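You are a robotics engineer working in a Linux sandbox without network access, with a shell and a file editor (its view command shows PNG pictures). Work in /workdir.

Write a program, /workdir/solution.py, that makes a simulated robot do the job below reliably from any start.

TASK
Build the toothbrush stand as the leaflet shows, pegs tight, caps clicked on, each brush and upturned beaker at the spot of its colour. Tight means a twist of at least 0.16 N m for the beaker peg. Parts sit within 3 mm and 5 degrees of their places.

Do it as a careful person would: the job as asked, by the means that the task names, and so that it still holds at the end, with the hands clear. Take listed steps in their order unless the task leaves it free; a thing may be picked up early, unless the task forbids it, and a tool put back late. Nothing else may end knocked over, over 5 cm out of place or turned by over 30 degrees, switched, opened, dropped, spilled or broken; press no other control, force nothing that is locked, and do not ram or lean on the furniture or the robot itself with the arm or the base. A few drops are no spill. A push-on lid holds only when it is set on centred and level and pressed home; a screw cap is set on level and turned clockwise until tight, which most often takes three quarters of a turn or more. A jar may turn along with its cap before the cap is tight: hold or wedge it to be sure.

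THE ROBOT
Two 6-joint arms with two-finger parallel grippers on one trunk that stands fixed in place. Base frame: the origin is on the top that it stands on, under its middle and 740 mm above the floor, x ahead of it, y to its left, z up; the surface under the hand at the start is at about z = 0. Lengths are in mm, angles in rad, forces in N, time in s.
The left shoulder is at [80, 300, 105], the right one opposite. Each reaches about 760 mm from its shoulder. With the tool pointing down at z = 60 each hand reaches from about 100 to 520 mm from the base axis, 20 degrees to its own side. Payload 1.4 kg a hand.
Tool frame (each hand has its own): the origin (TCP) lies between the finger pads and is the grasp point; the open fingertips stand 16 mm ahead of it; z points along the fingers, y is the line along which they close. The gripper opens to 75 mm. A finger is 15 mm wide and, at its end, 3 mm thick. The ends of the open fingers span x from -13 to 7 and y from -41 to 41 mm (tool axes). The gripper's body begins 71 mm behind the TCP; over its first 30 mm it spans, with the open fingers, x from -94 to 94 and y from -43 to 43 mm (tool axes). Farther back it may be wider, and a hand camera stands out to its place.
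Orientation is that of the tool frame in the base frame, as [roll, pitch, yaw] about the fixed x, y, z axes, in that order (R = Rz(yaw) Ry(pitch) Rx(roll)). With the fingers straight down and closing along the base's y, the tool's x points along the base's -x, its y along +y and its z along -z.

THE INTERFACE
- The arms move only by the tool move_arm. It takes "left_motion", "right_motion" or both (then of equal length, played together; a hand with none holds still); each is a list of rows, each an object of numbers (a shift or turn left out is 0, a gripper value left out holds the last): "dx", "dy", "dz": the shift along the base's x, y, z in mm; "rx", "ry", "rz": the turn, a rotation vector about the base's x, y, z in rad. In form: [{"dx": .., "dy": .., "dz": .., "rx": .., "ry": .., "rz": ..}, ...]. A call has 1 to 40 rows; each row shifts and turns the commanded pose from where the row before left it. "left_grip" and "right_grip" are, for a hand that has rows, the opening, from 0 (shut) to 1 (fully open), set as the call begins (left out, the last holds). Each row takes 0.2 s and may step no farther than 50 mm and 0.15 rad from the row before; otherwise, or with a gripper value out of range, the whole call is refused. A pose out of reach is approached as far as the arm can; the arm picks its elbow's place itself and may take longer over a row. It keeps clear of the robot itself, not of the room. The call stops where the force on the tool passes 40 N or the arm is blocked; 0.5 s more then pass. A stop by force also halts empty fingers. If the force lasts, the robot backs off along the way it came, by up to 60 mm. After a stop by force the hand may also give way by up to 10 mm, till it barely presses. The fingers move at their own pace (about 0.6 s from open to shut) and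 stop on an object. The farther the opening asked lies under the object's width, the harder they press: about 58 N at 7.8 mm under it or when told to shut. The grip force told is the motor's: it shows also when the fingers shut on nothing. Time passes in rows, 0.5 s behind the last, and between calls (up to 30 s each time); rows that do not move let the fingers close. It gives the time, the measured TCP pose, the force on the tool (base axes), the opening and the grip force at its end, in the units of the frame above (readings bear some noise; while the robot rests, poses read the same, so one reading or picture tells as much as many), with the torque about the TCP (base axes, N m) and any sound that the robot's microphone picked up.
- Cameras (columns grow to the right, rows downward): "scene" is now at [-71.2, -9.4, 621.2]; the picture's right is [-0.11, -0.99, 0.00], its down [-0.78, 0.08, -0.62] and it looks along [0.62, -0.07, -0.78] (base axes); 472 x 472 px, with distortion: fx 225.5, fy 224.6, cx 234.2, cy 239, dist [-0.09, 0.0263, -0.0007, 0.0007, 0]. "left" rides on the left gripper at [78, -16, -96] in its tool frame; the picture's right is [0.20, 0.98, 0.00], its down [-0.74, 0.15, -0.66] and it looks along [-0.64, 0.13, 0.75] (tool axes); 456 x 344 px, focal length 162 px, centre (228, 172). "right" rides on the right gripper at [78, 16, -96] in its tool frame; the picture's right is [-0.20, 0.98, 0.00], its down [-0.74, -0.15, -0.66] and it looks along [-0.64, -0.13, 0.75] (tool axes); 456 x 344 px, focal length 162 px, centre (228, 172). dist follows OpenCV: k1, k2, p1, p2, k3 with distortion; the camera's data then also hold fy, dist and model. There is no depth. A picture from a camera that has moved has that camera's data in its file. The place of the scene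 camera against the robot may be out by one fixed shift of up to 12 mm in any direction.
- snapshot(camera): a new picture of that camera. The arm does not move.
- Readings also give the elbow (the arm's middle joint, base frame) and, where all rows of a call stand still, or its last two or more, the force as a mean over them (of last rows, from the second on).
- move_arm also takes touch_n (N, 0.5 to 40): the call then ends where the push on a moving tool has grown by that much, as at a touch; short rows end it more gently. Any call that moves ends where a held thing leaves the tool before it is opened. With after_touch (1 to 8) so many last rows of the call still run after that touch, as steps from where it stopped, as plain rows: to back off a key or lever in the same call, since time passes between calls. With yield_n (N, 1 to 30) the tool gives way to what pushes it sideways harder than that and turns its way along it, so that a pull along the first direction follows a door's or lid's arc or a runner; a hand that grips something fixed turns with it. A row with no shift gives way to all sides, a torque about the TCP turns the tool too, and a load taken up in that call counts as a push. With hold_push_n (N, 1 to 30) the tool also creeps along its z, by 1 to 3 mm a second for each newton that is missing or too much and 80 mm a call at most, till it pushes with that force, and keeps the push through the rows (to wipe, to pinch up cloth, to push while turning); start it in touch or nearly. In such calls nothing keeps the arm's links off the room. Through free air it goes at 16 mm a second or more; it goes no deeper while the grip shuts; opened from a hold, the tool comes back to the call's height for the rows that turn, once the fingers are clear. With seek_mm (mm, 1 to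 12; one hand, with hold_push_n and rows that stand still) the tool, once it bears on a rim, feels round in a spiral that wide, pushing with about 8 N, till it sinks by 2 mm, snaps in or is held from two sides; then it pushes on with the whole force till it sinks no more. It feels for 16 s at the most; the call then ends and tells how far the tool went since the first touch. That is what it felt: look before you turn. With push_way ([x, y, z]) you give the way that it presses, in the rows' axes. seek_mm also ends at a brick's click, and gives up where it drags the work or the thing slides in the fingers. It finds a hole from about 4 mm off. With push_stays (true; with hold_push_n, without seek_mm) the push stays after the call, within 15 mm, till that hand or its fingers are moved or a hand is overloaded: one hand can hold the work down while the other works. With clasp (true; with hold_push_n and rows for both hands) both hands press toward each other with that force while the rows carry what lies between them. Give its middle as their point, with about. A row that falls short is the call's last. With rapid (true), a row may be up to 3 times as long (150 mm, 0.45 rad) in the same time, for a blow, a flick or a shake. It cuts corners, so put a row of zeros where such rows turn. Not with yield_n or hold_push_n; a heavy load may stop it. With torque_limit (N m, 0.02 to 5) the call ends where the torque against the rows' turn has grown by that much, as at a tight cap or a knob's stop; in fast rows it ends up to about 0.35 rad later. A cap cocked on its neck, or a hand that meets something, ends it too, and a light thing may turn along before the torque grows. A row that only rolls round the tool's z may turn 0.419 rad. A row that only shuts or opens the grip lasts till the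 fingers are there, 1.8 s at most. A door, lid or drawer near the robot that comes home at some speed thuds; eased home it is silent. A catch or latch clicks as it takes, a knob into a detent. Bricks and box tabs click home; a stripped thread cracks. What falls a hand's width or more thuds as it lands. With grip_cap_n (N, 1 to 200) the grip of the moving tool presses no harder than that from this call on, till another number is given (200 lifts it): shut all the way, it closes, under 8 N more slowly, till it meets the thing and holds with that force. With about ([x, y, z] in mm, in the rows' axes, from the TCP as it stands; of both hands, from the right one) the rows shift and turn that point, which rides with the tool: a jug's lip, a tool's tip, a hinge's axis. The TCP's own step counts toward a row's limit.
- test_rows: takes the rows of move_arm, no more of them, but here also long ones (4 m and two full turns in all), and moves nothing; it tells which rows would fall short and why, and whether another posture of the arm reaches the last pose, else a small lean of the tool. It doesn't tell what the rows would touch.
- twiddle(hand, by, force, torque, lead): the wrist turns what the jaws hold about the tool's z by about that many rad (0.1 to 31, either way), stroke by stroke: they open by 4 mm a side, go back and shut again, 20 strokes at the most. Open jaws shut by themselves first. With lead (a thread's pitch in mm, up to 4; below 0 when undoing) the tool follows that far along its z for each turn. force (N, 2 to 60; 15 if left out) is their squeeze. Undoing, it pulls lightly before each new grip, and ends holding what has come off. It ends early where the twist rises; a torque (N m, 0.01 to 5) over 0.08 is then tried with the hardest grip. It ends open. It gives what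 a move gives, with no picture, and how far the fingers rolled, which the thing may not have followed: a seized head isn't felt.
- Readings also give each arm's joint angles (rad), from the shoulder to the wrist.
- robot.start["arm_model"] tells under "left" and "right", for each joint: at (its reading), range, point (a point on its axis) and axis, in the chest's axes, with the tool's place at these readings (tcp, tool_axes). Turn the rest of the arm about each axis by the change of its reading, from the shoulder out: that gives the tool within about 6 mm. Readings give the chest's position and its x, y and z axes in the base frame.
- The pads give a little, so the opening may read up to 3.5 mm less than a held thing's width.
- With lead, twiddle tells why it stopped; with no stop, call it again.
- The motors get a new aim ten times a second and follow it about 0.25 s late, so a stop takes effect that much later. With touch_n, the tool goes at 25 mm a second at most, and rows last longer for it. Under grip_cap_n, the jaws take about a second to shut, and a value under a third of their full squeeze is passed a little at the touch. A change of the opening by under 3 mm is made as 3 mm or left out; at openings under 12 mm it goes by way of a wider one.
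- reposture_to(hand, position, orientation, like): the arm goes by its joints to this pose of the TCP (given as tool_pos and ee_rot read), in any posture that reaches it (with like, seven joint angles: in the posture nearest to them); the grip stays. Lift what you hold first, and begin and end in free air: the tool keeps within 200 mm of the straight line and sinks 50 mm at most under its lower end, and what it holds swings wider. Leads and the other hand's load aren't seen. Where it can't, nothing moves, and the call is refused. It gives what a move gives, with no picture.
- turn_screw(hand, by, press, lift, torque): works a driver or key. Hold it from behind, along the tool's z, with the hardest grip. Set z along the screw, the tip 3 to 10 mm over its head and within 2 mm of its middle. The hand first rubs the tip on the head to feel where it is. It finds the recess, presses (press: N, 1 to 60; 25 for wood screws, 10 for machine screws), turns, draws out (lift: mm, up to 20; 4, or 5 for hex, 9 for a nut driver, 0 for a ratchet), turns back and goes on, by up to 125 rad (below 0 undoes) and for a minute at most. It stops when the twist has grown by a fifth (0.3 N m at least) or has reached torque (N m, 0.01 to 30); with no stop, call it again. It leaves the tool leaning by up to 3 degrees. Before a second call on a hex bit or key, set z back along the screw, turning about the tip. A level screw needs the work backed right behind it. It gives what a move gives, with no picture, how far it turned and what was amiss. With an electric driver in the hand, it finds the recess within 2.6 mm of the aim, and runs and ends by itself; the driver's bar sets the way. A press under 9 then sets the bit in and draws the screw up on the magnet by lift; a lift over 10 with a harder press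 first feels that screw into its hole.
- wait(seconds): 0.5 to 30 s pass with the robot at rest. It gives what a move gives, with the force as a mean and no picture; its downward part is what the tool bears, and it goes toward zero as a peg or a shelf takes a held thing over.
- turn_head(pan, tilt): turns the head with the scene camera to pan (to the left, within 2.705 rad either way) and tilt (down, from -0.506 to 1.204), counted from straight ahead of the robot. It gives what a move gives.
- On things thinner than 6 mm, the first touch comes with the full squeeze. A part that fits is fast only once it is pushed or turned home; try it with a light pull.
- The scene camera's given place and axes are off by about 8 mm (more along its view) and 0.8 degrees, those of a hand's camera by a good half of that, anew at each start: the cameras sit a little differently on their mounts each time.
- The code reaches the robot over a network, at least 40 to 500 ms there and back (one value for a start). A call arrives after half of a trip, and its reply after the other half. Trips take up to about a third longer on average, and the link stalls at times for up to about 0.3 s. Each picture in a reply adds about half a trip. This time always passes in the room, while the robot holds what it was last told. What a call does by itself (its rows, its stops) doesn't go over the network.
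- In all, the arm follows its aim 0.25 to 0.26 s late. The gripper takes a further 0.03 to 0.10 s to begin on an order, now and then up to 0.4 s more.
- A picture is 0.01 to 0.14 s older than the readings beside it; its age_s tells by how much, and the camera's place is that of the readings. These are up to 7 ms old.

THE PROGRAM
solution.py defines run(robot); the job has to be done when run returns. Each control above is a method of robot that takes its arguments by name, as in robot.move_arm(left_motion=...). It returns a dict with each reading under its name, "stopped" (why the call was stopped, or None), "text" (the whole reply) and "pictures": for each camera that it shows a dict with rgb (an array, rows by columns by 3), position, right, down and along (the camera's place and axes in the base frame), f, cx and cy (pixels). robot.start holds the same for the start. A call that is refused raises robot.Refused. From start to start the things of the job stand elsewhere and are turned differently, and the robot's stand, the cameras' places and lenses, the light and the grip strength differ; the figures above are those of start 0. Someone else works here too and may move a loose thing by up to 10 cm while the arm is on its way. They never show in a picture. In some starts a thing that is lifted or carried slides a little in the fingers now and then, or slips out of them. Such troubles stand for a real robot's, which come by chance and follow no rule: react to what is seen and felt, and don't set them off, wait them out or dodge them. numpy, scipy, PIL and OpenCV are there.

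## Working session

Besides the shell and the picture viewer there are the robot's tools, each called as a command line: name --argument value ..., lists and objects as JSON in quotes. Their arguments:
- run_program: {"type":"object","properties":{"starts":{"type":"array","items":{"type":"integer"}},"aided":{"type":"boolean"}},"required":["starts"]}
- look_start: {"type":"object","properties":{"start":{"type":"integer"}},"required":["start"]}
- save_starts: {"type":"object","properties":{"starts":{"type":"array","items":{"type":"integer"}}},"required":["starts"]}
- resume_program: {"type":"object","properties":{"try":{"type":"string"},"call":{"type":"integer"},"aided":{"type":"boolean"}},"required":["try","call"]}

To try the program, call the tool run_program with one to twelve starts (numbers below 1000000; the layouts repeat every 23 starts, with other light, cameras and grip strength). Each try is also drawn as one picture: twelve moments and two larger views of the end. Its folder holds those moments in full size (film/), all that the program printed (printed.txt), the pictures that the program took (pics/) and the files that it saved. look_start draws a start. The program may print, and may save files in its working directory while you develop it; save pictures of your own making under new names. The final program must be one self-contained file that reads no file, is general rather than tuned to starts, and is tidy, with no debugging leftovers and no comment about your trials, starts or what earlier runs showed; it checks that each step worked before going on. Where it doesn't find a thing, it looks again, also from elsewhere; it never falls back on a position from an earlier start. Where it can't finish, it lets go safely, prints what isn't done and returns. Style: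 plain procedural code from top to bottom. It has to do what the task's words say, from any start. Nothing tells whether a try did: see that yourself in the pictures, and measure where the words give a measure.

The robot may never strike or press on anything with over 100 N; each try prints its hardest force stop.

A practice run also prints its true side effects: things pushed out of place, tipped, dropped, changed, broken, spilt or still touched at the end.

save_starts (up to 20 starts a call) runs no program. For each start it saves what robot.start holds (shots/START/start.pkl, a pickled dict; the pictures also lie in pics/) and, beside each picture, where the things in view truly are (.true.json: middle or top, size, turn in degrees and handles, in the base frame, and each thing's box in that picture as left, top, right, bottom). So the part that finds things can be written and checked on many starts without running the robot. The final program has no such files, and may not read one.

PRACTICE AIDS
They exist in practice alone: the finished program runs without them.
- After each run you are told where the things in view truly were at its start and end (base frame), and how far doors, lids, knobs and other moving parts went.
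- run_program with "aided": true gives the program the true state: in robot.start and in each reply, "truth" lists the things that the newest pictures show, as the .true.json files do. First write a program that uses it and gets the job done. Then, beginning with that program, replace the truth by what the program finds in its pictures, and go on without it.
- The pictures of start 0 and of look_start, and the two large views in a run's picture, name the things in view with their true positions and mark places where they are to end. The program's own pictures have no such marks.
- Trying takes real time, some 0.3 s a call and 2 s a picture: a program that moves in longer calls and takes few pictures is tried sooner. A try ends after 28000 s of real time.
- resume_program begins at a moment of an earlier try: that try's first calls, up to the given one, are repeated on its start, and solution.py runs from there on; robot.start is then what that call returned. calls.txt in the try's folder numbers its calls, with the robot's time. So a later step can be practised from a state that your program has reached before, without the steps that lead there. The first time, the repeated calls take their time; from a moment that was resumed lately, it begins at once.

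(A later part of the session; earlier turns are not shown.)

```bash
cd /workdir; sed -n 261,500p src/k_steps.py; cat src/y_setup.py src/z_run.py; cat dev/tail.py dev/build.py
```

```text
    return joints_for(arm, goal_of(arm.move) @ turn(Z, -angles) @ shift(z=1) @ arm.move.grasp, 0.02, 0.05)


def turn_peg(arm, angles, force):
    """Turns the peg while pressing on it, which keeps the foot from turning along. Gives the twist."""
    rub(arm, round_peg(arm, angles), goal_of(arm.move)[:3, 3], force)
    print("    turn %.2f twist %.2f gap %.1f" % (angles[-1], arm.reply[arm.side + "_wrist_torque"][Z], arm.gap), ((tool_now(arm) @ inv(arm.move.grasp) @ shift(z=88))[:3, 3] - carry(goal_of(arm.move), [0, 0, 88])).round(1), np.round(arm.reply[arm.side + "_force"]), "t=%.0f" % world.robot.time)  # dev
    return arm.reply[arm.side + "_wrist_torque"][Z]


def stroke_of(arm):
    """The angles through which the hand has room to turn round the peg."""
    angles = np.arange(-30, 31) * 0.135
    path = round_peg(arm, angles)
    free = ~np.isnan(path[:, 0])
    free[free] = clearance(arm, path[free], arm.move.opening, ignoring=arm.move.thing) > 0
    runs = label(free)[0]
    angles = angles[free & (runs == runs[np.argmin(np.abs(angles) + 10 * ~free)])]
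    if len(angles) < 7:
        raise Setback("no room to turn the peg")
    return angles


def grip_peg(arm, squeeze):
    set_gap(arm, 0, grip_cap_n=squeeze)
    if arm.gap < arm.move.width - 6:
        raise Setback("the fingers did not close on the peg")


def tighten(arm, start):
    """Turns on in small steps with the hardest grip. True once the peg bears well over the twist that is asked."""
    grip_peg(arm, 200)
    return any(turn_peg(arm, np.array([angle]), 13) > 3.5 * TIGHT for angle in start + 0.045 * np.arange(1, 14))


def screw_on(arm):
    """Runs the peg down stroke by stroke, in a grip that slips when it seats, and then tightens it."""
    move, angles = arm.move, stroke_of(arm)
    stroke, turned, snug, twists = angles[angles > 0], 0, False, []
    while turned < 2 * THREAD:
        if snug or turned > 1.1 * THREAD:
            if tighten(arm, angles[0]):
                return
            stroke, turned = stroke[5:], turned + 0.6
        grip_peg(arm, 15)
        for part in np.array_split(stroke, 1 + len(stroke) // 16) if len(stroke) else []:
            twists.append(turn_peg(arm, part, 5))
            turned += 0.135 * len(part)
            snug = twists[-1] > min(np.median(twists) + 0.09, 2 * TIGHT) or arm.gap < move.width - 4
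            if snug:
                break
        send(arm, [arm.joints + arm.lag.mean(0)] * 2, move.opening)
        path = round_peg(arm, angles)
        glide(arm, path[:1 + travel(path, arm.joints).argmin()][::-1])
        if turned < 8:
            look(arm)
            glide(arm, round_peg(arm, angles[:1]))
        stroke = angles[1:]
    raise Setback("the peg does not get tight")


def deliver(arm):
    thing, joint = arm.held, arm.move.joint
    arm.clicked = False
    if not thing.engaged:
        bring(arm, joint.lift)
    if joint.deep:
        keep_watch(arm)
    for rim in [] if thing.engaged else joint.rims:
        pass_rim(arm, rim)
    if joint is JOINTS["cap"]:
        click_on(arm)
    elif joint is JOINTS["peg"]:
        if thing.engaged:
            arm.move.goal = arm.move.origin.goal
        press(arm, goal_of(arm.move), [0, 0, -3])
        hand_over(arm)
        thing.engaged = True
        try:
            screw_on(arm)
        except Setback:
            let_go(arm)
            raise
    elif joint.play[0] < 0.8:
        push_home(arm)
    elif arm.move.place is None:
        set_down(arm)
    else:
        centre(arm)
    let_go(arm)


# ---------------------------------------------------------------- the job

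def sits(thing, sideways, yaw=PI):
    """Whether a thing, as last seen, sits upright at its place on the foot, to within some mm and rad."""
    rest = named("foot")[0].pose @ thing.place
    miss, lean = middle_of(thing) - middle_of(thing, rest), norm(thing.pose[:3, Z] - rest[:3, Z])
    turned = abs(untwist(inv(rest) @ thing.pose)[5]) if thing.kind.symmetry == 1 else 0
    if yaw < PI: print("placed", thing.name, thing.paint, miss.round(1), "%.3f yaw %.2f" % (lean, untwist(inv(rest) @ thing.pose)[5]), thing.sighting and "q %.2f" % thing.sighting.quality, "t=%.0f" % world.robot.time)  # dev
    return norm(miss[:2]) < sideways and abs(miss[Z]) < 3.5 and lean < 0.085 and turned < yaw


def check_placed(thing):
    """Opens a place again if a second look bears out that the thing sits badly. A loose part may need only setting right."""
    limits = (2.1, 0.09) if thing.joint.deep and thing.tries < 4 else (4.5, 1.0)
    if not sits(thing, *limits):
        loosen(thing, 0.3 * play_of(thing))
        seen = look_closely(thing)
        if not (seen and sits(thing, *limits)):
            thing.engaged = seen and thing.joint.deep and sits(thing, 6)
            thing.place = None
            raise Setback("the %s does not sit right" % thing.name)


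def finish(move):
    """Takes the held thing to its goal and looks whether it sits there, unless its click or its twist has shown that."""
    thing, arm, joint = move.thing, move.arm, move.joint
    deliver(arm)
    if joint is JOINTS["cap"] or joint is JOINTS["peg"]:
        thing.place, thing.engaged = move.place, True
    elif not (look(arm, thing)[0] or look_closely(thing)):
        lose(thing, middle_of(thing))
        raise Setback("the %s is not where it was set down" % thing.name)
    elif move.place is not None:
        thing.place, thing.engaged, thing.tries = move.place, True, thing.tries + 1
        check_placed(thing)
    if move.place is not None and joint.play[0] < 0.8:
        believe(thing, goal_of(move), doubt_of(goal_of(move), joint.play[0], 0.2, *joint.play[1:]), move.support)
    if move.place is not None or move.goal is not move.origin.goal:
        thing.missed = []
    park(other_arm(arm))


def carry_on(arm):
    """After a setback with a thing in the hand: tries once more, then puts it back, and at last just lets go."""
    move = arm.move
    move.retries += 1
    if move.retries > 3 or arm.held.engaged:
        return let_go(arm)
    if move.retries > 1:
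        move.goal, move.joint, move.support = move.origin.goal, move.origin.joint, move.origin.support
        move.place, move.stops = None, []
    finish(move)


def open_tasks():
    """The things that could go to the open places of the first step that has any."""
    for step in world.steps:
        tasks = [(thing, place) for name, paint, place in step if not any(thing.place is place for thing in named(name))
                 for thing in named(name) if thing.place is None and paint in (None, thing.paint)]
        if tasks:
            return tasks
    return []


def inspect():
    """Looks the stand over from both sides. The places of loose parts that have shifted are open again."""
    parts = named("beaker") + named("brush")
    for thing in parts:
        loosen(thing, doubt_of(thing.pose, 1, 0.5, 0.015, 0.05, thing.points.mean(0)))
    for arm in world.arms:
        calibrate(arm, 1)
    for thing in parts:
        check_placed(thing)


def advance():
    """Makes the next move of the job. False when none is left."""
    study(snap("scene"))
    for arm in world.arms:
        if arm.held:
            carry_on(arm)
            return True
    explore(world.things)
    if not open_tasks():
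        inspect()
    if not open_tasks():
        return False
    move = choose(open_tasks())
    print("move", move.thing.name, move.thing.paint, move.arm.side, "tilt %.0f cost %.1f" % (np.degrees(move.tilt), move.cost), goal_of(move)[:3, 3].round(), "t=%.0f" % world.robot.time)  # dev
    pick(move)
    finish(move)
    foot = named("foot")[0]
    loosen(foot, doubt_of(foot.pose, 0.2, 0, 0, 0.001))
    return True


def build():
    setbacks = 0
    while setbacks < PATIENCE:
        checkpoint()  # dev
        try:
            if not advance():
                return
        except (Setback, world.robot.Refused) as setback:
            print("Setback:", setback)
            setbacks += 1
    raise Setback("too many setbacks")


def withdraw():
    """Sets down what is still held and takes both hands away from the stand."""
    for arm in 3 * world.arms:
        try:
            if arm.held:
                arm.move.retries = max(arm.move.retries, 1)
                carry_on(arm)
            park(arm)
        except (Setback, world.robot.Refused) as setback:
            print("Setback:", setback)


def places():
    """The steps of the leaflet: each a list of a kind of thing, its paint if that matters, and its place on the foot."""
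    brushes, beakers = linear_sum_assignment(-world.spots[:4, :4])[1], linear_sum_assignment(-world.spots[4:, 4:])[1] + 4
    return [[("dish", None, shift(z=14.5))], [("post", None, shift(x, 0, 7.5)) for x in (-SOCKET_X, SOCKET_X)],
            [("bridge", None, shift(z=100.8))], [("cap", None, shift(x, 0, 112.8)) for x in (-SOCKET_X, SOCKET_X)],
            [("peg", None, shift(x, 0, FOOT_TOP)) for x in (-STUD_X, STUD_X)],
            [("beaker", paint, shift(SPOTS[k, 0], 0, 32.6)) for paint, k in zip(SPOT_PAINTS[4:], beakers)],
            [("brush", paint, shift(SPOTS[k, 0], 0, 17.7)) for paint, k in zip(SPOT_PAINTS, brushes)]]


def set_up(robot):
    start = robot.start
    world.robot = robot
    square = np.array([(-18, -17, 90), (18, -17, 90), (18, 17, 90), (-18, 17, 90)])
    mast = [cone(0, 0, 0, 45, 108, 104), box(0, 0, 45, 100, 76, 66), loft(square, square + [-210, 0, 610])]
    world.fixed.append(Bag(name="mast", paint="dark", solids=mast, pose=shift(), holder=None))
    for side, sign in (("left", -1), ("right", 1)):
        tool, shoulder = pose_in(start, side), shift(60, -300 * sign, 105)
        mount, joints = inv(tool) @ given_pose(start["pictures"][side]), solve(shoulder, tool)
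        offsets, sags = [0.01, 0.015, 0.025, 0.045, 0.02, 0.045], [0, 0.001, 0.002, 0.005, 0.01, 0]
        pedestal = Bag(name="pedestal", paint="dark", pose=shift(*shoulder[:2, 3]), holder=None,
                       solids=[box(0, 0, 0, 8, 84, 206), cone(0, 0, 8, 145, 96, 110)])
        world.fixed.append(pedestal)
        world.arms.append(Bag(
            side=side, sign=sign, shoulder=shoulder, pedestal=pedestal, given_mount=mount, command=tool,
            joints=joints, aim=joints, rest=joints, parked=True, watching=False, lag=np.outer([-1, 1], FRICTION),
            gap=start[side + "_finger_gap"], held=None, reply=start, clicked=False,
            errors=np.r_[np.zeros(6), 0, 0.001, 0.003, 0.005, 0.02, 0, np.zeros(6)],
            slot=add_unknowns(np.r_[offsets, sags, WANDER]),
            base=add_frame(shoulder @ turn(Y, -0.013), [9, 4, 4, 0.008, 0.01, 0.005]),
            mount=add_frame(mount, [4.5, 4.5, 5, 0.008, 0.008, 0.008])))
    world.scene = add_frame(np.eye(4), [10, 10, 12, 0.02, 0.02, 0.02])
    for name, paint in INVENTORY:
        kind = KINDS[name]
        world.things.append(add_frame(None, [0] * 6, name=name, paint=paint, kind=kind, solids=kind.solids,
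                                      points=kind.points, coarse=kind.coarse, vague=kind.vague,
                                      loose=bool(kind.holds) or name == "foot", holder=None, handled=False, engaged=False,
                                      place=None, support=None, sighting=None, tries=0, missed=[], stops=[], haunts=[],
                                      joint=JOINTS[FIXTURES[name][0] if name in FIXTURES else "table"]))


def run(robot):
    set_up(robot)
    try:
        survey()
        world.steps = places()
        build()
    except (Setback, robot.Refused) as setback:
        print("Giving up:", setback)
    withdraw()
    undone = [thing.paint + " " + thing.name for thing in world.things if thing.kind.holds and thing.place is None]
    print("Not done: " + ", ".join(undone) if undone else "The stand is built.")


# ---- development harness
import pickle, time, traceback, os
np.set_printoptions(precision=3, suppress=True, linewidth=200)


class Counted:
    def __init__(self, robot, calls):
        self.robot, self.calls, self.start, self.Refused, self.time, self.truth, self.picture = robot, calls, robot.start, robot.Refused, 0, {}, None

    def __getattr__(self, name):
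        def call(**kw):
            reply = getattr(self.robot, name)(**kw)
            self.calls += 1
            self.time = reply.get("time_s", self.time)
            if name != "snapshot" and (reply.get("stopped") or extra(reply)):
                print("      #%d %s" % (self.calls, name), reply.get("stopped"), extra(reply))
            if name == "snapshot":
                self.picture = (kw["camera"], reply["pictures"][kw["camera"]])
            if reply.get("truth"):
                self.truth = reply["truth"]
            return reply
        return call


def extra(reply):
    return [l for l in reply["text"].split("\n") if l and not l.startswith(("left_", "right_", "left joints", "right joints", "time_s", "chest", "head pan", "truth", "stops so"))]


def checkpoint():
    robot, world.robot = world.robot, None
    pickle.dump((world.__dict__, RANDOM.bit_generator.state), open("cp_%04d.pkl" % robot.calls, "wb"))
    world.robot = robot
    print("== checkpoint", robot.calls, "t=%.0f" % robot.time, "cpu=%.0f" % time.process_time())


_study = study


def study(view, first=()):
    robot, world.robot = world.robot, None
    if robot.picture and KEEP:
        pickle.dump((world.__dict__, robot.picture, list(first)), open("st_%04d.pkl" % robot.calls, "wb"))
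    world.robot = robot
    print("#%d" % robot.calls, end="")
    return _study(view, first)


def restore(state):
    world.__dict__.update(state)
    for thing in world.things:
        thing.kind = KINDS[thing.name]
        thing.solids, thing.points = thing.kind.solids, thing.kind.points


def report():
    for thing in world.things:
        if thing.pose is not None and not thing.holder:
            print("  at", thing.name, thing.paint, carry(thing.pose, (thing.points.max(0) + thing.points.min(0)) / 2).round(1), np.degrees(np.arctan2(thing.pose[1, 0], thing.pose[0, 0])).round(1))


_run = run


def run(robot):
    try:
        if RESUME:
            saved = pickle.load(open(RESUME, "rb"))
            restore(saved[0])
            if len(saved) == 2:
                RANDOM.bit_generator.state = saved[1]
            world.robot = Counted(robot, int(RESUME[-8:-4]))
            resume()
        else:
            _run(Counted(robot, 0))
    except SystemExit:
        print("ABORT")
    except BaseException:
        print(traceback.format_exc()[-900:])
    print("END t=%.0f cpu=%.0f" % (world.robot.time, time.process_time()))
    if REPORT:
        report()


def resume():
    build()
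    withdraw()


_advance = advance
MADE = [0, 0]


def advance():
    if MADE[0] >= LIMIT or MADE[1] >= SETBACKS:
        raise SystemExit
    MADE[0] += 1
    MADE[1] += 1
    result = _advance()
    MADE[1] -= 1
    return result


LOG = open("log.txt", "w", buffering=1)
GLIDES = open("glides.txt", "w", buffering=1)
_print = print


def print(*a, file=None, **k):
    if file:
        return _print(*a, file=file, **k)
    _print(*a, file=LOG, **k)
    if not str(a[0]).startswith((" ", "#", "==")):
        _print(*a, **k)


def state(arm, tag):
    goal = goal_of(arm.move)
    print("    %s" % tag, (untwist(inv(goal) @ tool_now(arm) @ arm.held.pose) * [1, 1, 1, 1e3, 1e3, 1e3]).round(1), np.round(arm.reply[arm.side + "_force"]), "t=%.0f" % world.robot.time)

"""build.py final | build.py [resume=path] [exp=file] [report] [limit=N]"""
import sys,glob,re
src=''.join(open(f).read() for f in sorted(glob.glob('/workdir/src/*.py')))
A=dict((a.split('=')+[1])[:2] for a in sys.argv[1:])
if 'final' in A:
    src=''.join(l for l in src.splitlines(True) if not l.rstrip().endswith('# dev'));src=re.sub(r'\n{4,}','\n\n\n',src)
else:
    src+=open('/workdir/dev/tail.py').read()+'\nRESUME=%r\nREPORT=%r\nKEEP=%r\nLIMIT=%s\nSETBACKS=%s\n'%(A.get('resume') and '/workdir/'+A['resume'],'report' in A,'nokeep' not in A,A.get('limit',999),A.get('setbacks',3))
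    if 'exp' in A: src+=open('/workdir/dev/'+A['exp']).read()
compile(src,'solution.py','exec');open('/workdir/solution.py','w').write(src)
```

```bash
cd /workdir; cat dev/fakebot.py; cat dev/t8.py; cat dev/ed.py
```

```text
"""offline stand-in: python fakebot.py start [seed] [trouble]; runs /workdir/solution.py"""
from fake import *
import os,runpy
from scipy.spatial.transform import Rotation as Rot
inv=np.linalg.inv
COL=dict(table=(0,0,0),cream=(.42,.03,.4),white=(.31,.01,.5),paper=(.34,.0,.35),dark=(.2,0,-1.2),wood=(.82,.08,-.05),green=(.18,.38,-.3),orange=(1.4,.08,-.1),yellow=(1.5,.5,0),pink=(.5,-.33,.1),red=(1.3,-.45,-.5),wall=(.17,-.01,.1))
def rgb(p):
    a,g,l=np.array(COL[p])+[-.42,0,4.65];m=l-g/3
    return np.exp([m+a/2,m+g,m-a/2])-4
class Refused(Exception): pass
class Fake:
    Refused=Refused
    def __init__(s,start,seed,trouble):
        s.m,s.v0=truth_world(start);m=s.m;s.W=W=m.world;s.R=R=np.random.default_rng(seed);s.t=0;s.trouble=trouble
        s.st=pickle.load(open(f'/workdir/shots/{start}/start.pkl','rb'));W.scene.pose=m.twist(R.normal(size=6)*[6,6,6,.01,.01,.01]);W.spots=np.eye(6)
        W.things=[t for t in W.things if t.pose is not None]
        s.places=[(n,m.named('foot')[0].pose@p) for st in m.places() for n,_,p in st]+[('brush',m.named('rack')[0].pose@m.shift(x,0,4)) for x in(-60,-20,20,60)]
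        for a in W.arms:
            a.joints=m.solve(a.shoulder,a.command);a.errors[:6]=R.normal(size=6)*[.008,.012,.02,.04,.015,.04];a.errors[12:]=0
            a.base.pose=m.shift(*(a.command-m.tool_now(a))[:3,3]*[1,.3,0.2])@a.base.pose;a.mount.pose=a.mount.pose@m.twist(R.normal(size=6)*[3,3,3,.006,.006,.006])
        s.start=dict(s.reply(),pictures={c:s.render(c) for c in('scene','left','right')})
    def reply(s,stopped=None,text=''):
        r=dict(time_s=s.t,stopped=stopped,text=text)
        for a in s.W.arms:
            T=s.m.chain(a.shoulder,a.joints)[6];h=a.side
            r.update({h+'_tool_pos':T[:3,3].tolist(),h+'_ee_rot':Rot.from_matrix(T[:3,:3]).as_euler('xyz').tolist(),h+'_finger_gap':a.gap,h+'_force':[0,0,0],h+'_grasp_force':0,h+'_wrist_torque':[0,0,0.7*(a.held is not None and a.held.name=='peg')]})
        return r
    def render(s,c):
        m=s.m;a=next((a for a in s.W.arms if a.side==c),None);p=dict(s.st['pictures'][c])
        if a:
            G=m.chain(a.shoulder,a.joints)[6]@a.given_mount;p.update(position=G[:3,3],right=G[:3,0],down=G[:3,1],along=G[:3,2])
        v=m.Bag(arm=a,given=m.given_pose(p),focal=np.array([p['f'],p.get('fy',p['f'])]),middle=np.array([p['cx'],p['cy']])-.5,lens=np.array(p.get('dist',[0.]*5)),joints={b.side:b.joints for b in s.W.arms},
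            hands={b.side:m.Bag(name='hand',paint='dark',solids=m.hand_solids(b.gap),gap=b.gap,holder=b,pose=np.eye(4),slot=None) for b in s.W.arms})
        H,Wd=np.shape(p['rgb'])[:2];Hc=210 if a else H;S=m.stage(v);eye=m.eye_of(v)[0];S.things=[e for e in S.things if e[0].name!='wall']
        def shade(px):
            rays=m.rays_of(v,px);d,o=m.first_hits(S.things,rays)
            w=rays@eye[:3,:3].T;dt=eye[2,3]/np.maximum(-w[:,2],1e-4);L=m.carry(inv(m.named('foot')[0].pose),eye[:3,3]+w*dt[:,None])
            out=np.where(((abs(L[:,0])<760)&(L[:,1]<510)&(L[:,1]>-400))[:,None],rgb('table'),rgb('wall'))
            for n,(t,P) in enumerate(S.things):
                k=np.flatnonzero(o==n)
                if not len(k): continue
                X=m.carry(inv(P),rays[k]*d[k,None]);B=[b for b in t.solids if b.role!='mark']
                D=np.concatenate([np.where(((X@b.normals.T-b.offsets).max(1)<.01)[:,None],X@b.normals.T-b.offsets,-99) for b in B],1)
                N=np.concatenate([b.normals for b in B])[D.argmax(1)]@(eye@P)[:3,:3].T;col=np.tile(rgb(t.paint),(len(k),1))
                for b in t.solids:
                    if b.role=='mark':
                        ins=(X@b.normals.T-b.offsets).max(1)<(.8 if t.name=='brush' else .01);sp=np.linalg.norm(m.SPOTS-b.centre,axis=1)
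                        col[ins]=rgb(m.SPOT_PAINTS[sp.argmin()]) if t.name=='foot' and sp.min()<2 else rgb('white') if t.name=='brush' else rgb('dark')
                out[k]=col*(.85+.15*N[:,2:]+.05*N[:,:1])
            u=m.unit(rays);al=u@S.centres.T;hit=(((S.centres**2).sum(1)-al**2<(S.radii*.85)**2)&(al>0)&(al<(np.minimum(d,dt)*np.linalg.norm(rays,axis=1))[:,None])).any(1)
            out[hit]=rgb('dark');return out
        g=np.stack(np.meshgrid(np.arange(0,Wd,2),np.arange(0,Hc,2)),-1).astype(float)
        im=shade(g.reshape(-1,2)+.5).reshape(len(g),-1,3).repeat(2,0).repeat(2,1)
        e=(cv2.dilate(im,np.ones((5,5)))-cv2.erode(im,np.ones((5,5)))).max(2)>4;px=np.argwhere(e)[:,::-1].astype(float)
        im[e]=(sum((shade(px+o)/255)**2.2 for o in((-.37,-.12),(.12,-.37),(.37,.12),(-.12,.37)))/4)**(1/2.2)*255
        full=np.tile(rgb('dark'),(H,Wd,1));full[:Hc]=im
        p['rgb']=np.clip(cv2.GaussianBlur((full/255)**2.2,(0,0),.5)**(1/2.2)*255+s.R.normal(size=full.shape),0,255).astype(np.uint8);return p
    def snapshot(s,camera):
        s.t+=.5;p=s.render(camera);cv2.imwrite('last_%s.png'%camera,p['rgb'][...,::-1]);return dict(pictures={camera:p},text='')
    def arm(s,h): return next(a for a in s.W.arms if a.side==h)
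    def grip(s,a,gap):
        m=s.m;T=m.tool_now(a)
        if a.held and gap>a.gap+1:
            t=a.held;t.pose=T@t.pose;a.held=t.holder=None
            for n,P in s.places:
                E=inv(P)@t.pose
                if n==t.name and np.linalg.norm(E[:2,3])<15 and -30<E[2,3]<12:
                    print('   [fake] placed',n,E[:3,3].round(1));t.pose=P@m.turn(2,np.arctan2(E[1,0],E[0,0]))@m.shift(z=-8*(n=='brush' and P[2,3]>10));break
            else: t.pose=m.shift(z=-m.carry(t.pose,t.points)[:,2].min())@t.pose
        elif a.held: return
        if gap<a.gap-3:
            for t in s.W.things:
                if not t.kind.holds or t.holder: continue
                X=m.carry(inv(T)@t.pose,m.surface_points(t.solids,3)) if np.linalg.norm(m.middle_of(t)-T[:3,3])<110 else np.zeros((0,3))
                X=X[(X[:,2]<15)&(X[:,2]>-20)&(X[:,0]<8)&(X[:,0]>-14)&(abs(X[:,1])<a.gap/2+1)]
                if len(X) and np.ptp(X[:,1])>max(gap,5):
                    gap=np.ptp(X[:,1])-1;t.pose=m.shift(y=-(X[:,1].max()+X[:,1].min())/2)@inv(T)@t.pose;t.holder=a;a.held=t;break
        a.gap=gap
    def step(s,a):
        m=s.m;aim=m.solve(a.shoulder,a.command)
        if np.isnan(aim).any() or abs(aim[3])>1.537 or abs(aim[5])>2.06: print('   [fake] OUT OF REACH',aim);return
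        before=a.joints;a.joints=np.clip(a.joints,aim-m.FRICTION,aim+m.FRICTION);s.t+=.2
        if a.held:
            t=a.held;P=m.tool_now(a)@t.pose;low=m.carry(P,t.points)[:,2].min()
            T=m.shift(z=max(-low,0))@m.tool_now(a)
            for n,G in s.places:
                z=P[2,3]-G[2,3]+8*(n=='brush' and G[2,3]>10)
                if n==t.name and np.linalg.norm((inv(G)@P)[:2,3])<15 and -40<z<0:
                    E=inv(G)@P;T=G@m.shift(z=-8*(n=='brush' and G[2,3]>10))@m.turn(2,np.arctan2(E[1,0],E[0,0]))@inv(t.pose);low=-1
            if low<0: a.joints=m.joints_for(a,T,.2,0)
        return before
    def move_arm(s,**kw):
        m=s.m;s.t+=.7
        for a in s.W.arms:
            rows=kw.get(a.side+'_motion')
            if rows is None: continue
            assert 1<=len(rows)<=40
            if a.side+'_grip' in kw: s.grip(a,75*kw[a.side+'_grip'])
            Q=[];m.other_arm(a).rest=m.other_arm(a).joints
            if 'hold_push_n' in kw:
                P=m.tool_now(a)@(a.held.pose if a.held else np.eye(4))
                d=min([P[2,3]-G[2,3] for n,G in s.places if a.held and n==a.held.name and np.linalg.norm((inv(G)@P)[:2,3])<3]+[5])
                a.joints=m.joints_for(a,m.shift(z=-d)@m.tool_now(a),.2,0);a.command=m.chain(a.shoulder,a.joints)[6]
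                return s.reply(text='heard: a click')
            for r in rows:
                d=np.array([r.get(k,0) for k in('dx','dy','dz','rx','ry','rz')]);assert np.linalg.norm(d[:3])<=50 and np.linalg.norm(d[3:])<=.15,d
                a.command=m.pose_of(m.twist(d)[:3,:3]@a.command[:3,:3],a.command[:3,3]+d[:3]);s.step(a);Q.append(a.joints)
                if a.held and m.tool_now(a)[2,3]>70 and np.linalg.norm(d[:2])>20 and s.R.random()<.02*s.trouble:
                    t=a.held;p=m.tool_now(a)[:2,3]+s.R.normal(size=2)*30;a.held=t.holder=None;a.gap=0;rest=t.kind.rests[s.R.integers(len(t.kind.rests))]
                    s.put(t,p,rest);print('   [fake] DROP',t.name,m.middle_of(t).round());a.command=m.chain(a.shoulder,a.joints)[6]
                    return s.reply('the held thing left the tool')
            c=m.clearance(a,Q,a.gap,ignoring=None)
            if c.min()<-4 and len(rows)>1: print('   [fake] CLEARANCE',c.min().round(1))
            if len(rows)>8 and s.R.random()<.03*s.trouble:
                L=[t for t in s.W.things if t.kind.holds and not t.holder and t.pose[2,3]<16 and m.distances(m.middle_of(t)[None],m.named('foot')[0])[0]>10 and t.name not in m.FIXTURES]
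                if L: t=L[s.R.integers(len(L))];s.put(t,m.middle_of(t)[:2]+s.R.normal(size=2)*50,m.shift(*-t.pose[:2,3])@t.pose);print('   [fake] MOVED',t.name,m.middle_of(t).round())
        return s.reply(text='a click')
    def put(s,t,p,rest):
        m=s.m
        for k in range(500):
            t.pose=m.shift(*(p+s.R.normal(size=2)*k))@m.turn(2,s.R.uniform(-3,3))@m.shift(*-m.carry(rest,t.points).mean(0)[:2])@rest
            if min(m.distances(m.carry(t.pose,t.points),o).min() for o in m.obstacles() if o is not t)>12: break
    def reposture_to(s,hand,position,orientation):
        a=s.arm(hand);a.command=s.m.pose_of(Rot.from_euler('xyz',orientation).as_matrix(),np.array(position));s.step(a);return s.reply()
    def twiddle(s,hand,**kw):
        a=s.arm(hand);s.grip(a,a.gap+8);s.t+=15;return s.reply(text='the twist reached the torque')
    def wait(s,seconds): s.t+=seconds;return s.reply()
    def turn_head(s,pan,tilt): return s.reply()
if __name__=='__main__':
    A=list(map(int,sys.argv[1:]))+[0,0];os.chdir('/workdir');F=Fake(*A[:3]);code=open('solution.py').read();d='/tmp/fake%d'%A[0];os.makedirs(d,exist_ok=True);os.chdir(d)
    for f in glob.glob('*.pkl'): os.remove(f)
    import types;M=types.ModuleType('sol');open('sol.py','w').write(code);exec(compile(code,d+'/sol.py','exec'),M.__dict__);M.run(F)
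"""planner on true layouts: t8.py all|s1,s2 [seed] [only=step names]"""
from fake import *
ONLY=sys.argv[3].split(',') if len(sys.argv)>3 else None
for s in (range(23) if sys.argv[1]=='all' else map(int,sys.argv[1].split(','))):
    m,v=truth_world(s);W=m.world;foot=m.named('foot')[0];o='';t0=time.time()
    R=np.random.default_rng(int(sys.argv[2])*100+s)
    W.spots=np.eye(6)
    if int(sys.argv[2]):
        for a in W.arms: a.errors[:6]=R.normal(size=6)*[.008,.012,.02,.04,.015,.04]
    for step in m.places():
      W.steps=[step];o+=' | '+step[0][0][:4];n=0
      while [x for x in m.open_tasks() if x[0].pose is not None]:
        T=[x for x in m.open_tasks() if x[0].pose is not None];n+=1
        try:
            if n>14 or (ONLY and step[0][0] not in ONLY): raise m.Setback('')
            mv=m.choose(T);a=mv.arm;t=mv.thing;o+=' %s%.0f:%.0f'%(a.side[0],np.degrees(mv.tilt),mv.cost)
            tool=t.pose@mv.grasp;G=m.goal_of(mv)
            if m.route(a,m.joints_for(a,tool@m.shift(z=-mv.back)),mv.opening) is None: o+=' NOROUTE1'
            a.joints=m.joints_for(a,m.shift(z=t.joint.lift)@tool);a.held=t;a.move=mv;t.holder=a;t.pose=np.linalg.inv(mv.grasp);t.handled=True
            if m.route(a,m.joints_for(a,m.shift(z=mv.joint.lift)@G@mv.grasp),mv.width) is None: o+=' NOROUTE2'
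            a.held=t.holder=None;t.pose=G@m.shift(z=-mv.joint.drop);a.joints=m.joints_for(a,G@mv.grasp@m.shift(z=-mv.back))
            if mv.joint is m.JOINTS['peg']:
                try: o+='(%.1f)'%np.ptp(m.stroke_of(a))
                except m.Setback: o+=' NOSTROKE'
            if m.route(a,a.rest,mv.opening) is None: o+=' NOROUTE3'
            a.joints=a.rest;t.joint,t.stops,t.place=mv.joint,mv.stops,mv.place
        except m.Setback as e:
            t,place=T[0];t.place=place;t.pose=foot.pose@place;t.handled=True
            if not ONLY or step[0][0] in ONLY: o+=' FAIL-'+t.paint
    print(s,'%.0fs'%(time.time()-t0),o,flush=True)
def sub(f,a,b):
    f='/workdir/src/'+f.removesuffix('.py')+'.py' if '/' not in f else f
    s=open(f).read(); assert s.count(a)==1,(f,s.count(a),a); open(f,'w').write(s.replace(a,b))
```

```bash
cd /workdir; export OMP_NUM_THREADS=1
python - <<'E'
import sys; sys.path.insert(0,'dev')
from ed import sub
sub('dev/fakebot.py',"@m.shift(z=-8*(n=='brush' and P[2,3]>10))","")
sub('dev/fakebot.py',"+8*(n=='brush' and G[2,3]>10)","")
sub('dev/fakebot.py',"@m.shift(z=-8*(n=='brush' and G[2,3]>10))","")
sub('dev/t8.py',"G@m.shift(z=-mv.joint.drop)","G")
sub('dev/tail.py','''        pickle.dump((world.__dict__, robot.picture, list(first)), open("st_%04d.pkl" % robot.calls, "wb"))
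''','''        saved = [(t, t.kind, t.solids, t.points, t.sighting) for t in world.things]
        for t in world.things:
            t.kind = t.solids = t.points = t.sighting = None
        picture = dict(robot.picture[1], rgb=cv2.imencode(".png", np.asarray(robot.picture[1]["rgb"], np.uint8))[1])
        replies = [arm.reply for arm in world.arms]
        for arm in world.arms:
            arm.reply = {k: v for k, v in arm.reply.items() if k != "pictures"}
        pickle.dump((dict(world.__dict__, covariance=world.covariance), (robot.picture[0], picture), list(first)), open("st_%04d.pkl" % robot.calls, "wb"))
        for arm, reply in zip(world.arms, replies):
            arm.reply = reply
        for t, *rest in saved:
            t.kind, t.solids, t.points, t.sighting = rest
''')
sub('dev/tail.py','''    pickle.dump((world.__dict__, RANDOM.bit_generator.state), open("cp_%04d.pkl" % robot.calls, "wb"))
''','''    saved = [(t, t.kind, t.solids, t.points, t.sighting) for t in world.things]
    for t in world.things:
        t.kind = t.solids = t.points = t.sighting = None
    pickle.dump((world.__dict__, RANDOM.bit_generator.state), open("cp_%04d.pkl" % robot.calls, "wb"))
    for t, *rest in saved:
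        t.kind, t.solids, t.points, t.sighting = rest
''')
E
cat dev/st.py; cat dev/fake.py; python dev/build.py setbacks=30; cd dev; (time python fakebot.py 1) 2>&1 | tail -70; ls -la /tmp/fake1 | tail -5; du -sh /tmp/fake1
```

```text
"""st.py run n1 n2 ...: replays saved studies and draws the overlay after each"""
from h import *
S=load()
def restore(f):
    import __main__
    st,(cam,pic),first=pickle.load(open(f,'rb'))
    S.world.__dict__.update(st)
    for t in S.world.things:
        t.kind=S.KINDS[t.name];t.solids,t.points=t.kind.solids,t.kind.points
    for t in S.world.fixed:
        for x in t.solids: x.faint=False
    cov=S.world.covariance.copy();err=[a.errors.copy() for a in S.world.arms]
    v=S.view_of(cam,pic);S.world.covariance=cov
    for a,e in zip(S.world.arms,err): a.errors=e
    return v,first
if __name__=='__main__':
    A=dict(a.split('=') for a in sys.argv[2:] if '=' in a);ims=[]
    sc=int(A.get('sc',2));x0,y0,x1,y1=map(int,A.get('crop','60,0,400,240').split(','))
    for n in [a for a in sys.argv[2:] if '=' not in a]:
        v,first=restore('/workdir/runs/%s/st_%04d.pkl'%(sys.argv[1],int(n)))
        if 'pre' not in A: S.study(v,first)
        im=overlay(S,v,sc) if 'raw' not in A else cv2.resize(v.rgb.astype(np.uint8),None,fx=sc,fy=sc,interpolation=cv2.INTER_CUBIC)
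        im=im[y0*sc:y1*sc,x0*sc:x1*sc].copy();cv2.putText(im,n,(4,14),0,.5,(255,255,255));ims.append(im)
    c=int(A.get('cols',2));ims+=[ims[0]*0]*(-len(ims)%c)
    cv2.imwrite('/workdir/v/st.png',np.vstack([np.hstack(ims[i:i+c]) for i in range(0,len(ims),c)])[...,::-1])
from h import *
def truth_world(s):
    """a world filled from the true places"""
    m=load();st=pickle.load(open(f'/workdir/shots/{s}/start.pkl','rb'));m.set_up(m.Bag(start=st));W=m.world
    v=m.view_of('scene',st['pictures']['scene']);m.map_table(v);W.unseen=m.table_points()
    for n in('foot','leaflet'): m.find(m.named(n)[0],v)
    T={}
    for s2 in (s,s+23,s+46):
      for f in glob.glob(f'/workdir/shots/{s2}/pics/*.true.json'):
        for t in json.load(open(f))['things']:
            if 'centre' in t and 'size' in t: T[(t['name'],tuple(t['centre']))]=t
    turned=s%23 in(9,15,22);f=m.named('foot')[0];p=f.pose[:2,3]
    c=min([(258,-60),(258,-110),(208,-110),(211,199)],key=lambda c:np.linalg.norm(p-c));f.pose=m.shift(*c)@m.turn(2,np.radians(-135 if turned else -90))
    m.named('holder')[0].pose=f.pose@m.shift(-275,120);m.named('rack')[0].pose=f.pose@m.shift(315,107)
    for t in W.things:
        nm=(t.paint.replace('dark','black')+' ' if t.name in('brush','beaker') else '')+{'brush':'toothbrush'}.get(t.name,t.name)
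        k=next((k for k in T if k[0].endswith(nm)),None)
        if k is None or t.name in('foot','rack','holder'):
            if t.pose is None: print('missing',nm)
            continue
        x=T.pop(k);R=m.turn(2,np.radians(x['yaw']))
        if t.name=='peg':
            t.pose=m.shift(*x['centre'][:2])@R@m.turn(2,PEGYAW)@m.shift(-47.5)@t.kind.rests[0]
        else: t.pose=m.shift(*x['centre'][:2],x['foot_top_z'][0])@R
    for n,h in(('post','holder'),('brush','rack')):
        P=[t.pose[:2,3] for t in m.named(n) if t.pose is not None]
        if len(P)==len(m.named(n)): m.named(h)[0].pose[:2,3]=np.mean(P,0)
    back=510
    W.fixed.append(m.Bag(name="wall",paint=None,holder=None,pose=f.pose,solids=[m.box(0,back+50,0,900,2000,100),m.box(0,back-80,0,220,2000,160)]))
    W.interest=f.pose[:3,3]
    for a in W.arms: m.choose_rest(a);a.joints=a.rest
    for a in W.arms: m.choose_rest(a);a.joints=a.rest
    return m,v
PEGYAW=np.pi
if __name__=='__main__':
    ims=[]
    for s in (0,3):
        m,v=truth_world(s);a=[t.pose.copy() for t in m.named('peg')]
        for t in m.named('peg'): t.pose=None
        for t in m.named('peg'): 
            if m.find(t,v): print(s,m.middle_of(t),np.degrees(np.arctan2(t.pose[1,2],t.pose[0,2])))
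        print([(p[:3,3],np.degrees(np.arctan2(p[1,2],p[0,2]))) for p in a])
move brush pink right tilt 60 cost 10.0 [ 257. -127.   18.] t=817
   [fake] CLEARANCE -8.2
   [fake] placed brush [ 0.1 -0.  -0. ]
placed brush pink [ 0.2 -0.2  0.3] 0.009 yaw -0.01 q 0.98 t=873
move brush red right tilt 45 cost 9.2 [257. -55.  18.] t=881
   [fake] CLEARANCE -6.4
   [fake] CLEARANCE -11.4
   [fake] placed brush [ 0.1 -0.  -0. ]
   [fake] CLEARANCE -10.1
placed brush red [0.1 0.1 0.3] 0.001 yaw -0.11 q 0.96 t=935
placed brush red [0.6 0.2 0.4] 0.001 yaw -0.13 q 1.00 t=943
Setback: the brush does not sit right
move brush red left tilt 52 cost 10.6 [257. -55.  18.] t=943
   [fake] CLEARANCE -8.2
   [fake] placed brush [-0.  -0.1 -0. ]
placed brush red [-0.2  0.1  0.2] 0.002 yaw -0.25 q 1.00 t=998
placed brush red [0.2 0.2 0.3] 0.001 yaw -0.25 q 0.94 t=1017
Setback: the brush does not sit right
move brush red left tilt 60 cost 11.6 [257. -55.  18.] t=1017
   [fake] CLEARANCE -7.6
   [fake] placed brush [-0.1 -0.  -0.1]
   [fake] CLEARANCE -4.2
placed brush red [ 0.1 -0.1  0.3] 0.001 yaw 0.07 q 0.97 t=1053
placed beaker green [-0.1 -0.   0.1] 0.002 yaw -1.64 q 0.94 t=1073
placed beaker orange [ 0.1 -0.  -0.1] 0.003 yaw 2.36 q 0.93 t=1073
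placed brush red [-0.  -0.2  0.4] 0.000 yaw 0.18 q 1.00 t=1073
placed brush red [0.4 0.1 0.5] 0.001 yaw 0.17 q 0.96 t=1076
Setback: the brush does not sit right
move brush red left tilt 52 cost 10.5 [257. -55.  18.] t=1076
   [fake] CLEARANCE -7.4
   [fake] placed brush [-0.  -0.1 -0. ]
placed brush red [-0.   0.2 -0.6] 0.002 yaw -0.15 q 0.95 t=1111
placed beaker green [-0.1 -0.1 -0.1] 0.003 yaw -1.65 q 0.82 t=1131
placed beaker orange [ 0.2  0.1 -0.1] 0.007 yaw 2.41 q 0.93 t=1131
placed brush red [0.1 0.1 0.1] 0.012 yaw -0.07 q 0.96 t=1131
placed brush yellow [ 0.   0.1 -0.1] 0.003 yaw -0.23 q 0.93 t=1131
placed brush yellow [0.6 0.6 0. ] 0.001 yaw -0.28 q 0.97 t=1134
Setback: the brush does not sit right
move brush yellow right tilt 68 cost 13.6 [257. -91.  18.] t=1134
Setback: the brush lies elsewhere than thought
Setback: no way to take the brush to its place
Setback: no way to take the brush to its place
Setback: no way to take the brush to its place
Setback: no way to take the brush to its place
Setback: no way to take the brush to its place
Setback: no way to take the brush to its place
Setback: no way to take the brush to its place
Setback: no way to take the brush to its place
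Setback: no way to take the brush to its place
Setback: no way to take the brush to its place
Setback: no way to take the brush to its place
Setback: no way to take the brush to its place
Setback: no way to take the brush to its place
Setback: no way to take the brush to its place
Setback: no way to take the brush to its place
Setback: no way to take the brush to its place
Setback: no way to take the brush to its place
Setback: no way to take the brush to its place
Setback: no way to take the brush to its place
Setback: no way to take the brush to its place
Setback: no way to take the brush to its place
Setback: no way to take the brush to its place
Setback: no way to take the brush to its place
Giving up: too many setbacks
Not done: yellow brush
END t=1164 cpu=316

real	5m21.198s
user	5m4.812s
sys	0m11.509s
-rw-r--r-- 1 agent agent 540259 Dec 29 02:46 st_0621.pkl
-rw-r--r-- 1 agent agent 540177 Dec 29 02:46 st_0622.pkl
-rw-r--r-- 1 agent agent 540186 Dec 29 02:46 st_0623.pkl
-rw-r--r-- 1 agent agent 540184 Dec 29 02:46 st_0624.pkl
-rw-r--r-- 1 agent agent 540415 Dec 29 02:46 st_0625.pkl
139M	/tmp/fake1
```

```bash
cd /workdir; python - <<'E'
import json,glob
for s in list(range(0,40)):
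    T={}
    for f in glob.glob(f'shots/{s}/pics/*.true.json'):
        for t in json.load(open(f))['things']:
            if 'toothbrush' in t['name'] and 'centre' in t: T[t['name']]=t
    print(s,[(k[:3],v['centre'],v['yaw']) for k,v in sorted(T.items())])
print(json.dumps(T,indent=0)[:900])
E
ls runs/026_start1 | grep -v pkl; ls runs/026_start1/pics | wc -l
```

```text
0 [('bla', [365.0, -395.0, 97.0], -90.0), ('pin', [365.0, -315.0, 97.0], -90.0), ('red', [365.0, -355.0, 97.0], -90.0), ('yel', [365.0, -435.0, 97.0], -90.0)]
1 [('bla', [365.0, -445.0, 97.0], -90.0), ('pin', [365.0, -365.0, 97.0], -90.0), ('red', [365.0, -405.0, 97.0], -90.0), ('yel', [365.0, -485.0, 97.0], -90.0)]
2 [('bla', [365.0, -395.0, 97.0], -90.0), ('pin', [365.0, -315.0, 97.0], -90.0), ('red', [365.0, -355.0, 97.0], -90.0), ('yel', [365.0, -435.0, 97.0], -90.0)]
3 [('bla', [365.0, -395.0, 97.0], -90.0), ('pin', [365.0, -315.0, 97.0], -90.0), ('red', [365.0, -355.0, 97.0], -90.0), ('yel', [368.0, -431.0, 97.0], -105.0)]
4 [('bla', [365.0, -395.0, 97.0], -90.0), ('pin', [365.0, -315.0, 97.0], -90.0), ('red', [365.0, -355.0, 97.0], -90.0), ('yel', [365.0, -435.0, 97.0], -90.0)]
5 [('bla', [362.0, -395.0, 96.0], -100.0), ('pin', [365.0, -315.0, 97.0], -90.0), ('red', [365.0, -355.0, 97.0], -90.0), ('yel', [363.0, -435.0, 97.0], -105.0)]
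6 [('bla', [365.0, -395.0, 97.0], -90.0), ('pin', [365.0, -315.0, 97.0], -90.0), ('red', [365.0, -355.0, 97.0], -90.0), ('yel', [365.0, -435.0, 97.0], -90.0)]
7 [('bla', [365.0, -395.0, 97.0], -90.0), ('pin', [365.0, -315.0, 97.0], -90.0), ('red', [365.0, -355.0, 97.0], -90.0), ('yel', [368.0, -432.0, 97.0], -105.0)]
8 [('bla', [365.0, -395.0, 97.0], -90.0), ('pin', [365.0, -315.0, 97.0], -90.0), ('red', [365.0, -355.0, 97.0], -90.0), ('yel', [365.0, -435.0, 97.0], -90.0)]
9 [('bla', [49.0, -113.0, 97.0], -135.0), ('pin', [106.0, -57.0, 97.0], -135.0), ('red', [78.0, -85.0, 97.0], -135.0), ('yel', [21.0, -141.0, 97.0], -135.0)]
10 [('bla', [365.0, -445.0, 97.0], -90.0), ('pin', [365.0, -365.0, 97.0], -90.0), ('red', [365.0, -405.0, 97.0], -90.0), ('yel', [365.0, -485.0, 97.0], -90.0)]
11 [('bla', [365.0, -395.0, 97.0], -90.0), ('pin', [365.0, -315.0, 97.0], -90.0), ('red', [365.0, -355.0, 97.0], -90.0), ('yel', [365.0, -435.0, 97.0], -90.0)]
12 [('bla', [365.0, -395.0, 97.0], -90.0), ('pin', [365.0, -315.0, 97.0], -90.0), ('red', [365.0, -355.0, 97.0], -90.0), ('yel', [368.0, -432.0, 97.0], -105.0)]
13 [('bla', [365.0, -395.0, 97.0], -90.0), ('pin', [365.0, -315.0, 97.0], -90.0), ('red', [365.0, -355.0, 97.0], -90.0), ('yel', [365.0, -435.0, 97.0], -90.0)]
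14 [('bla', [365.0, -445.0, 97.0], -90.0), ('pin', [365.0, -365.0, 97.0], -90.0), ('red', [365.0, -405.0, 97.0], -90.0), ('yel', [365.0, -485.0, 97.0], -90.0)]
15 [('bla', [49.0, -113.0, 97.0], -135.0), ('pin', [106.0, -57.0, 97.0], -135.0), ('red', [78.0, -85.0, 97.0], -135.0), ('yel', [21.0, -141.0, 97.0], -135.0)]
16 [('bla', [362.0, -441.0, 96.0], -105.0), ('pin', [365.0, -365.0, 97.0], -90.0), ('red', [364.0, -402.0, 97.0], -97.0), ('yel', [365.0, -485.0, 97.0], -90.0)]
17 [('bla', [315.0, -445.0, 97.0], -90.0), ('pin', [315.0, -365.0, 97.0], -90.0), ('red', [315.0, -405.0, 97.0], -90.0), ('yel', [315.0, -485.0, 97.0], -90.0)]
18 [('bla', [365.0, -395.0, 97.0], -90.0), ('pin', [365.0, -315.0, 97.0], -90.0), ('red', [365.0, -355.0, 97.0], -90.0), ('yel', [365.0, -435.0, 97.0], -90.0)]
19 [('bla', [315.0, -445.0, 97.0], -90.0), ('pin', [315.0, -365.0, 97.0], -90.0), ('red', [315.0, -405.0, 97.0], -90.0), ('yel', [315.0, -485.0, 97.0], -90.0)]
20 [('bla', [365.0, -445.0, 97.0], -90.0), ('pin', [365.0, -365.0, 97.0], -90.0), ('red', [365.0, -405.0, 97.0], -90.0), ('yel', [365.0, -485.0, 97.0], -90.0)]
21 [('bla', [365.0, -445.0, 97.0], -90.0), ('pin', [365.0, -365.0, 97.0], -90.0), ('red', [365.0, -405.0, 97.0], -90.0), ('yel', [365.0, -485.0, 97.0], -90.0)]
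22 [('bla', [49.0, -113.0, 97.0], -135.0), ('pin', [106.0, -57.0, 97.0], -135.0), ('red', [78.0, -85.0, 97.0], -135.0), ('yel', [21.0, -141.0, 97.0], -135.0)]
23 [('bla', [365.0, -395.0, 97.0], -90.0), ('pin', [365.0, -315.0, 97.0], -90.0), ('red', [365.0, -355.0, 97.0], -90.0), ('yel', [366.0, -435.0, 97.0], -80.0)]
24 [('bla', [365.0, -445.0, 97.0], -90.0), ('pin', [365.0, -365.0, 97.0], -90.0), ('red', [365.0, -405.0, 97.0], -90.0), ('yel', [365.0, -485.0, 97.0], -90.0)]
25 [('bla', [365.0, -395.0, 97.0], -90.0), ('pin', [365.0, -315.0, 97.0], -90.0), ('red', [365.0, -355.0, 97.0], -90.0), ('yel', [365.0, -435.0, 97.0], -90.0)]
26 [('bla', [365.0, -395.0, 97.0], -90.0), ('pin', [365.0, -315.0, 97.0], -90.0), ('red', [365.0, -355.0, 97.0], -90.0), ('yel', [369.0, -430.0, 97.0], -135.0)]
27 [('bla', [365.0, -395.0, 97.0], -90.0), ('pin', [365.0, -315.0, 97.0], -90.0), ('red', [365.0, -355.0, 97.0], -90.0), ('yel', [365.0, -435.0, 97.0], -90.0)]
28 [('bla', [365.0, -395.0, 97.0], -90.0), ('pin', [365.0, -315.0, 97.0], -90.0), ('red', [365.0, -355.0, 97.0], -90.0), ('yel', [365.0, -435.0, 97.0], -90.0)]
29 [('bla', [368.0, -393.0, 97.0], -75.0), ('pin', [365.0, -315.0, 97.0], -90.0), ('red', [365.0, -355.0, 97.0], -90.0), ('yel', [365.0, -435.0, 97.0], -90.0)]
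30 [('bla', [365.0, -395.0, 97.0], -90.0), ('pin', [365.0, -315.0, 97.0], -90.0), ('red', [365.0, -355.0, 97.0], -90.0), ('yel', [367.0, -431.0, 97.0], -105.0)]
31 [('bla', [365.0, -395.0, 97.0], -90.0), ('pin', [365.0, -315.0, 97.0], -90.0), ('red', [365.0, -355.0, 97.0], -90.0), ('yel', [365.0, -435.0, 97.0], -90.0)]
32 [('bla', [49.0, -113.0, 97.0], -135.0), ('pin', [106.0, -57.0, 97.0], -135.0), ('red', [78.0, -85.0, 97.0], -135.0), ('yel', [21.0, -141.0, 97.0], -135.0)]
33 [('bla', [365.0, -445.0, 97.0], -90.0), ('pin', [365.0, -365.0, 97.0], -90.0), ('red', [365.0, -405.0, 97.0], -90.0), ('yel', [368.0, -483.0, 97.0], -75.0)]
34 [('bla', [365.0, -395.0, 97.0], -90.0), ('pin', [365.0, -315.0, 97.0], -90.0), ('red', [366.0, -355.0, 97.0], -92.0), ('yel', [365.0, -435.0, 97.0], -90.0)]
35 [('bla', [365.0, -395.0, 97.0], -90.0), ('pin', [365.0, -315.0, 97.0], -90.0), ('red', [365.0, -355.0, 97.0], -90.0), ('yel', [365.0, -435.0, 97.0], -90.0)]
36 [('bla', [365.0, -395.0, 97.0], -90.0), ('pin', [365.0, -315.0, 97.0], -90.0), ('red', [365.0, -355.0, 97.0], -90.0), ('yel', [365.0, -435.0, 97.0], -90.0)]
37 [('bla', [365.0, -445.0, 97.0], -90.0), ('pin', [365.0, -365.0, 97.0], -90.0), ('red', [365.0, -405.0, 97.0], -90.0), ('yel', [365.0, -485.0, 97.0], -90.0)]
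38 [('bla', [49.0, -113.0, 97.0], -135.0), ('pin', [106.0, -57.0, 97.0], -135.0), ('red', [78.0, -85.0, 97.0], -135.0), ('yel', [21.0, -141.0, 97.0], -135.0)]
39 [('bla', [365.0, -445.0, 97.0], -90.0), ('pin', [365.0, -365.0, 97.0], -90.0), ('red', [365.0, -405.0, 97.0], -90.0), ('yel', [365.0, -485.0, 97.0], -90.0)]
{
"red toothbrush": {
"name": "red toothbrush",
"centre": [
365.0,
-405.0,
97.0
],
"size": [
12.0,
18.0,
185.0
],
"yaw": -90.0,
"tilt": 0,
"foot_top_z": [
4.0,
189.0
]
},
"yellow toothbrush": {
"name": "yellow toothbrush",
"centre": [
365.0,
-485.0,
97.0
],
"size": [
12.0,
18.0,
185.0
],
"yaw": -90.0,
"tilt": 0,
"foot_top_z": [
4.0,
189.0
]
},
"pink toothbrush": {
"name": "pink toothbrush",
"centre": [
365.0,
-365.0,
97.0
],
"size": [
12.0,
18.0,
185.0
],
"yaw": -90.0,
"tilt": 0,
"foot_top_z": [
4.0,
189.0
]
},
"black toothbrush": {
"name": "black toothbrush",
"centre": [
365.0,
-445.0,
97.0
],
"size": [
12.0,
18.0,
185.0
],
"yaw": -90.0,
"tilt": 0,
"foot_top_z": [
4.0,
189.0
]
}
}
calls.txt
film.png
glides.txt
log.txt
printed.txt
solution.py
0ls: cannot access 'runs/026_start1/pics': No such file or directory
```

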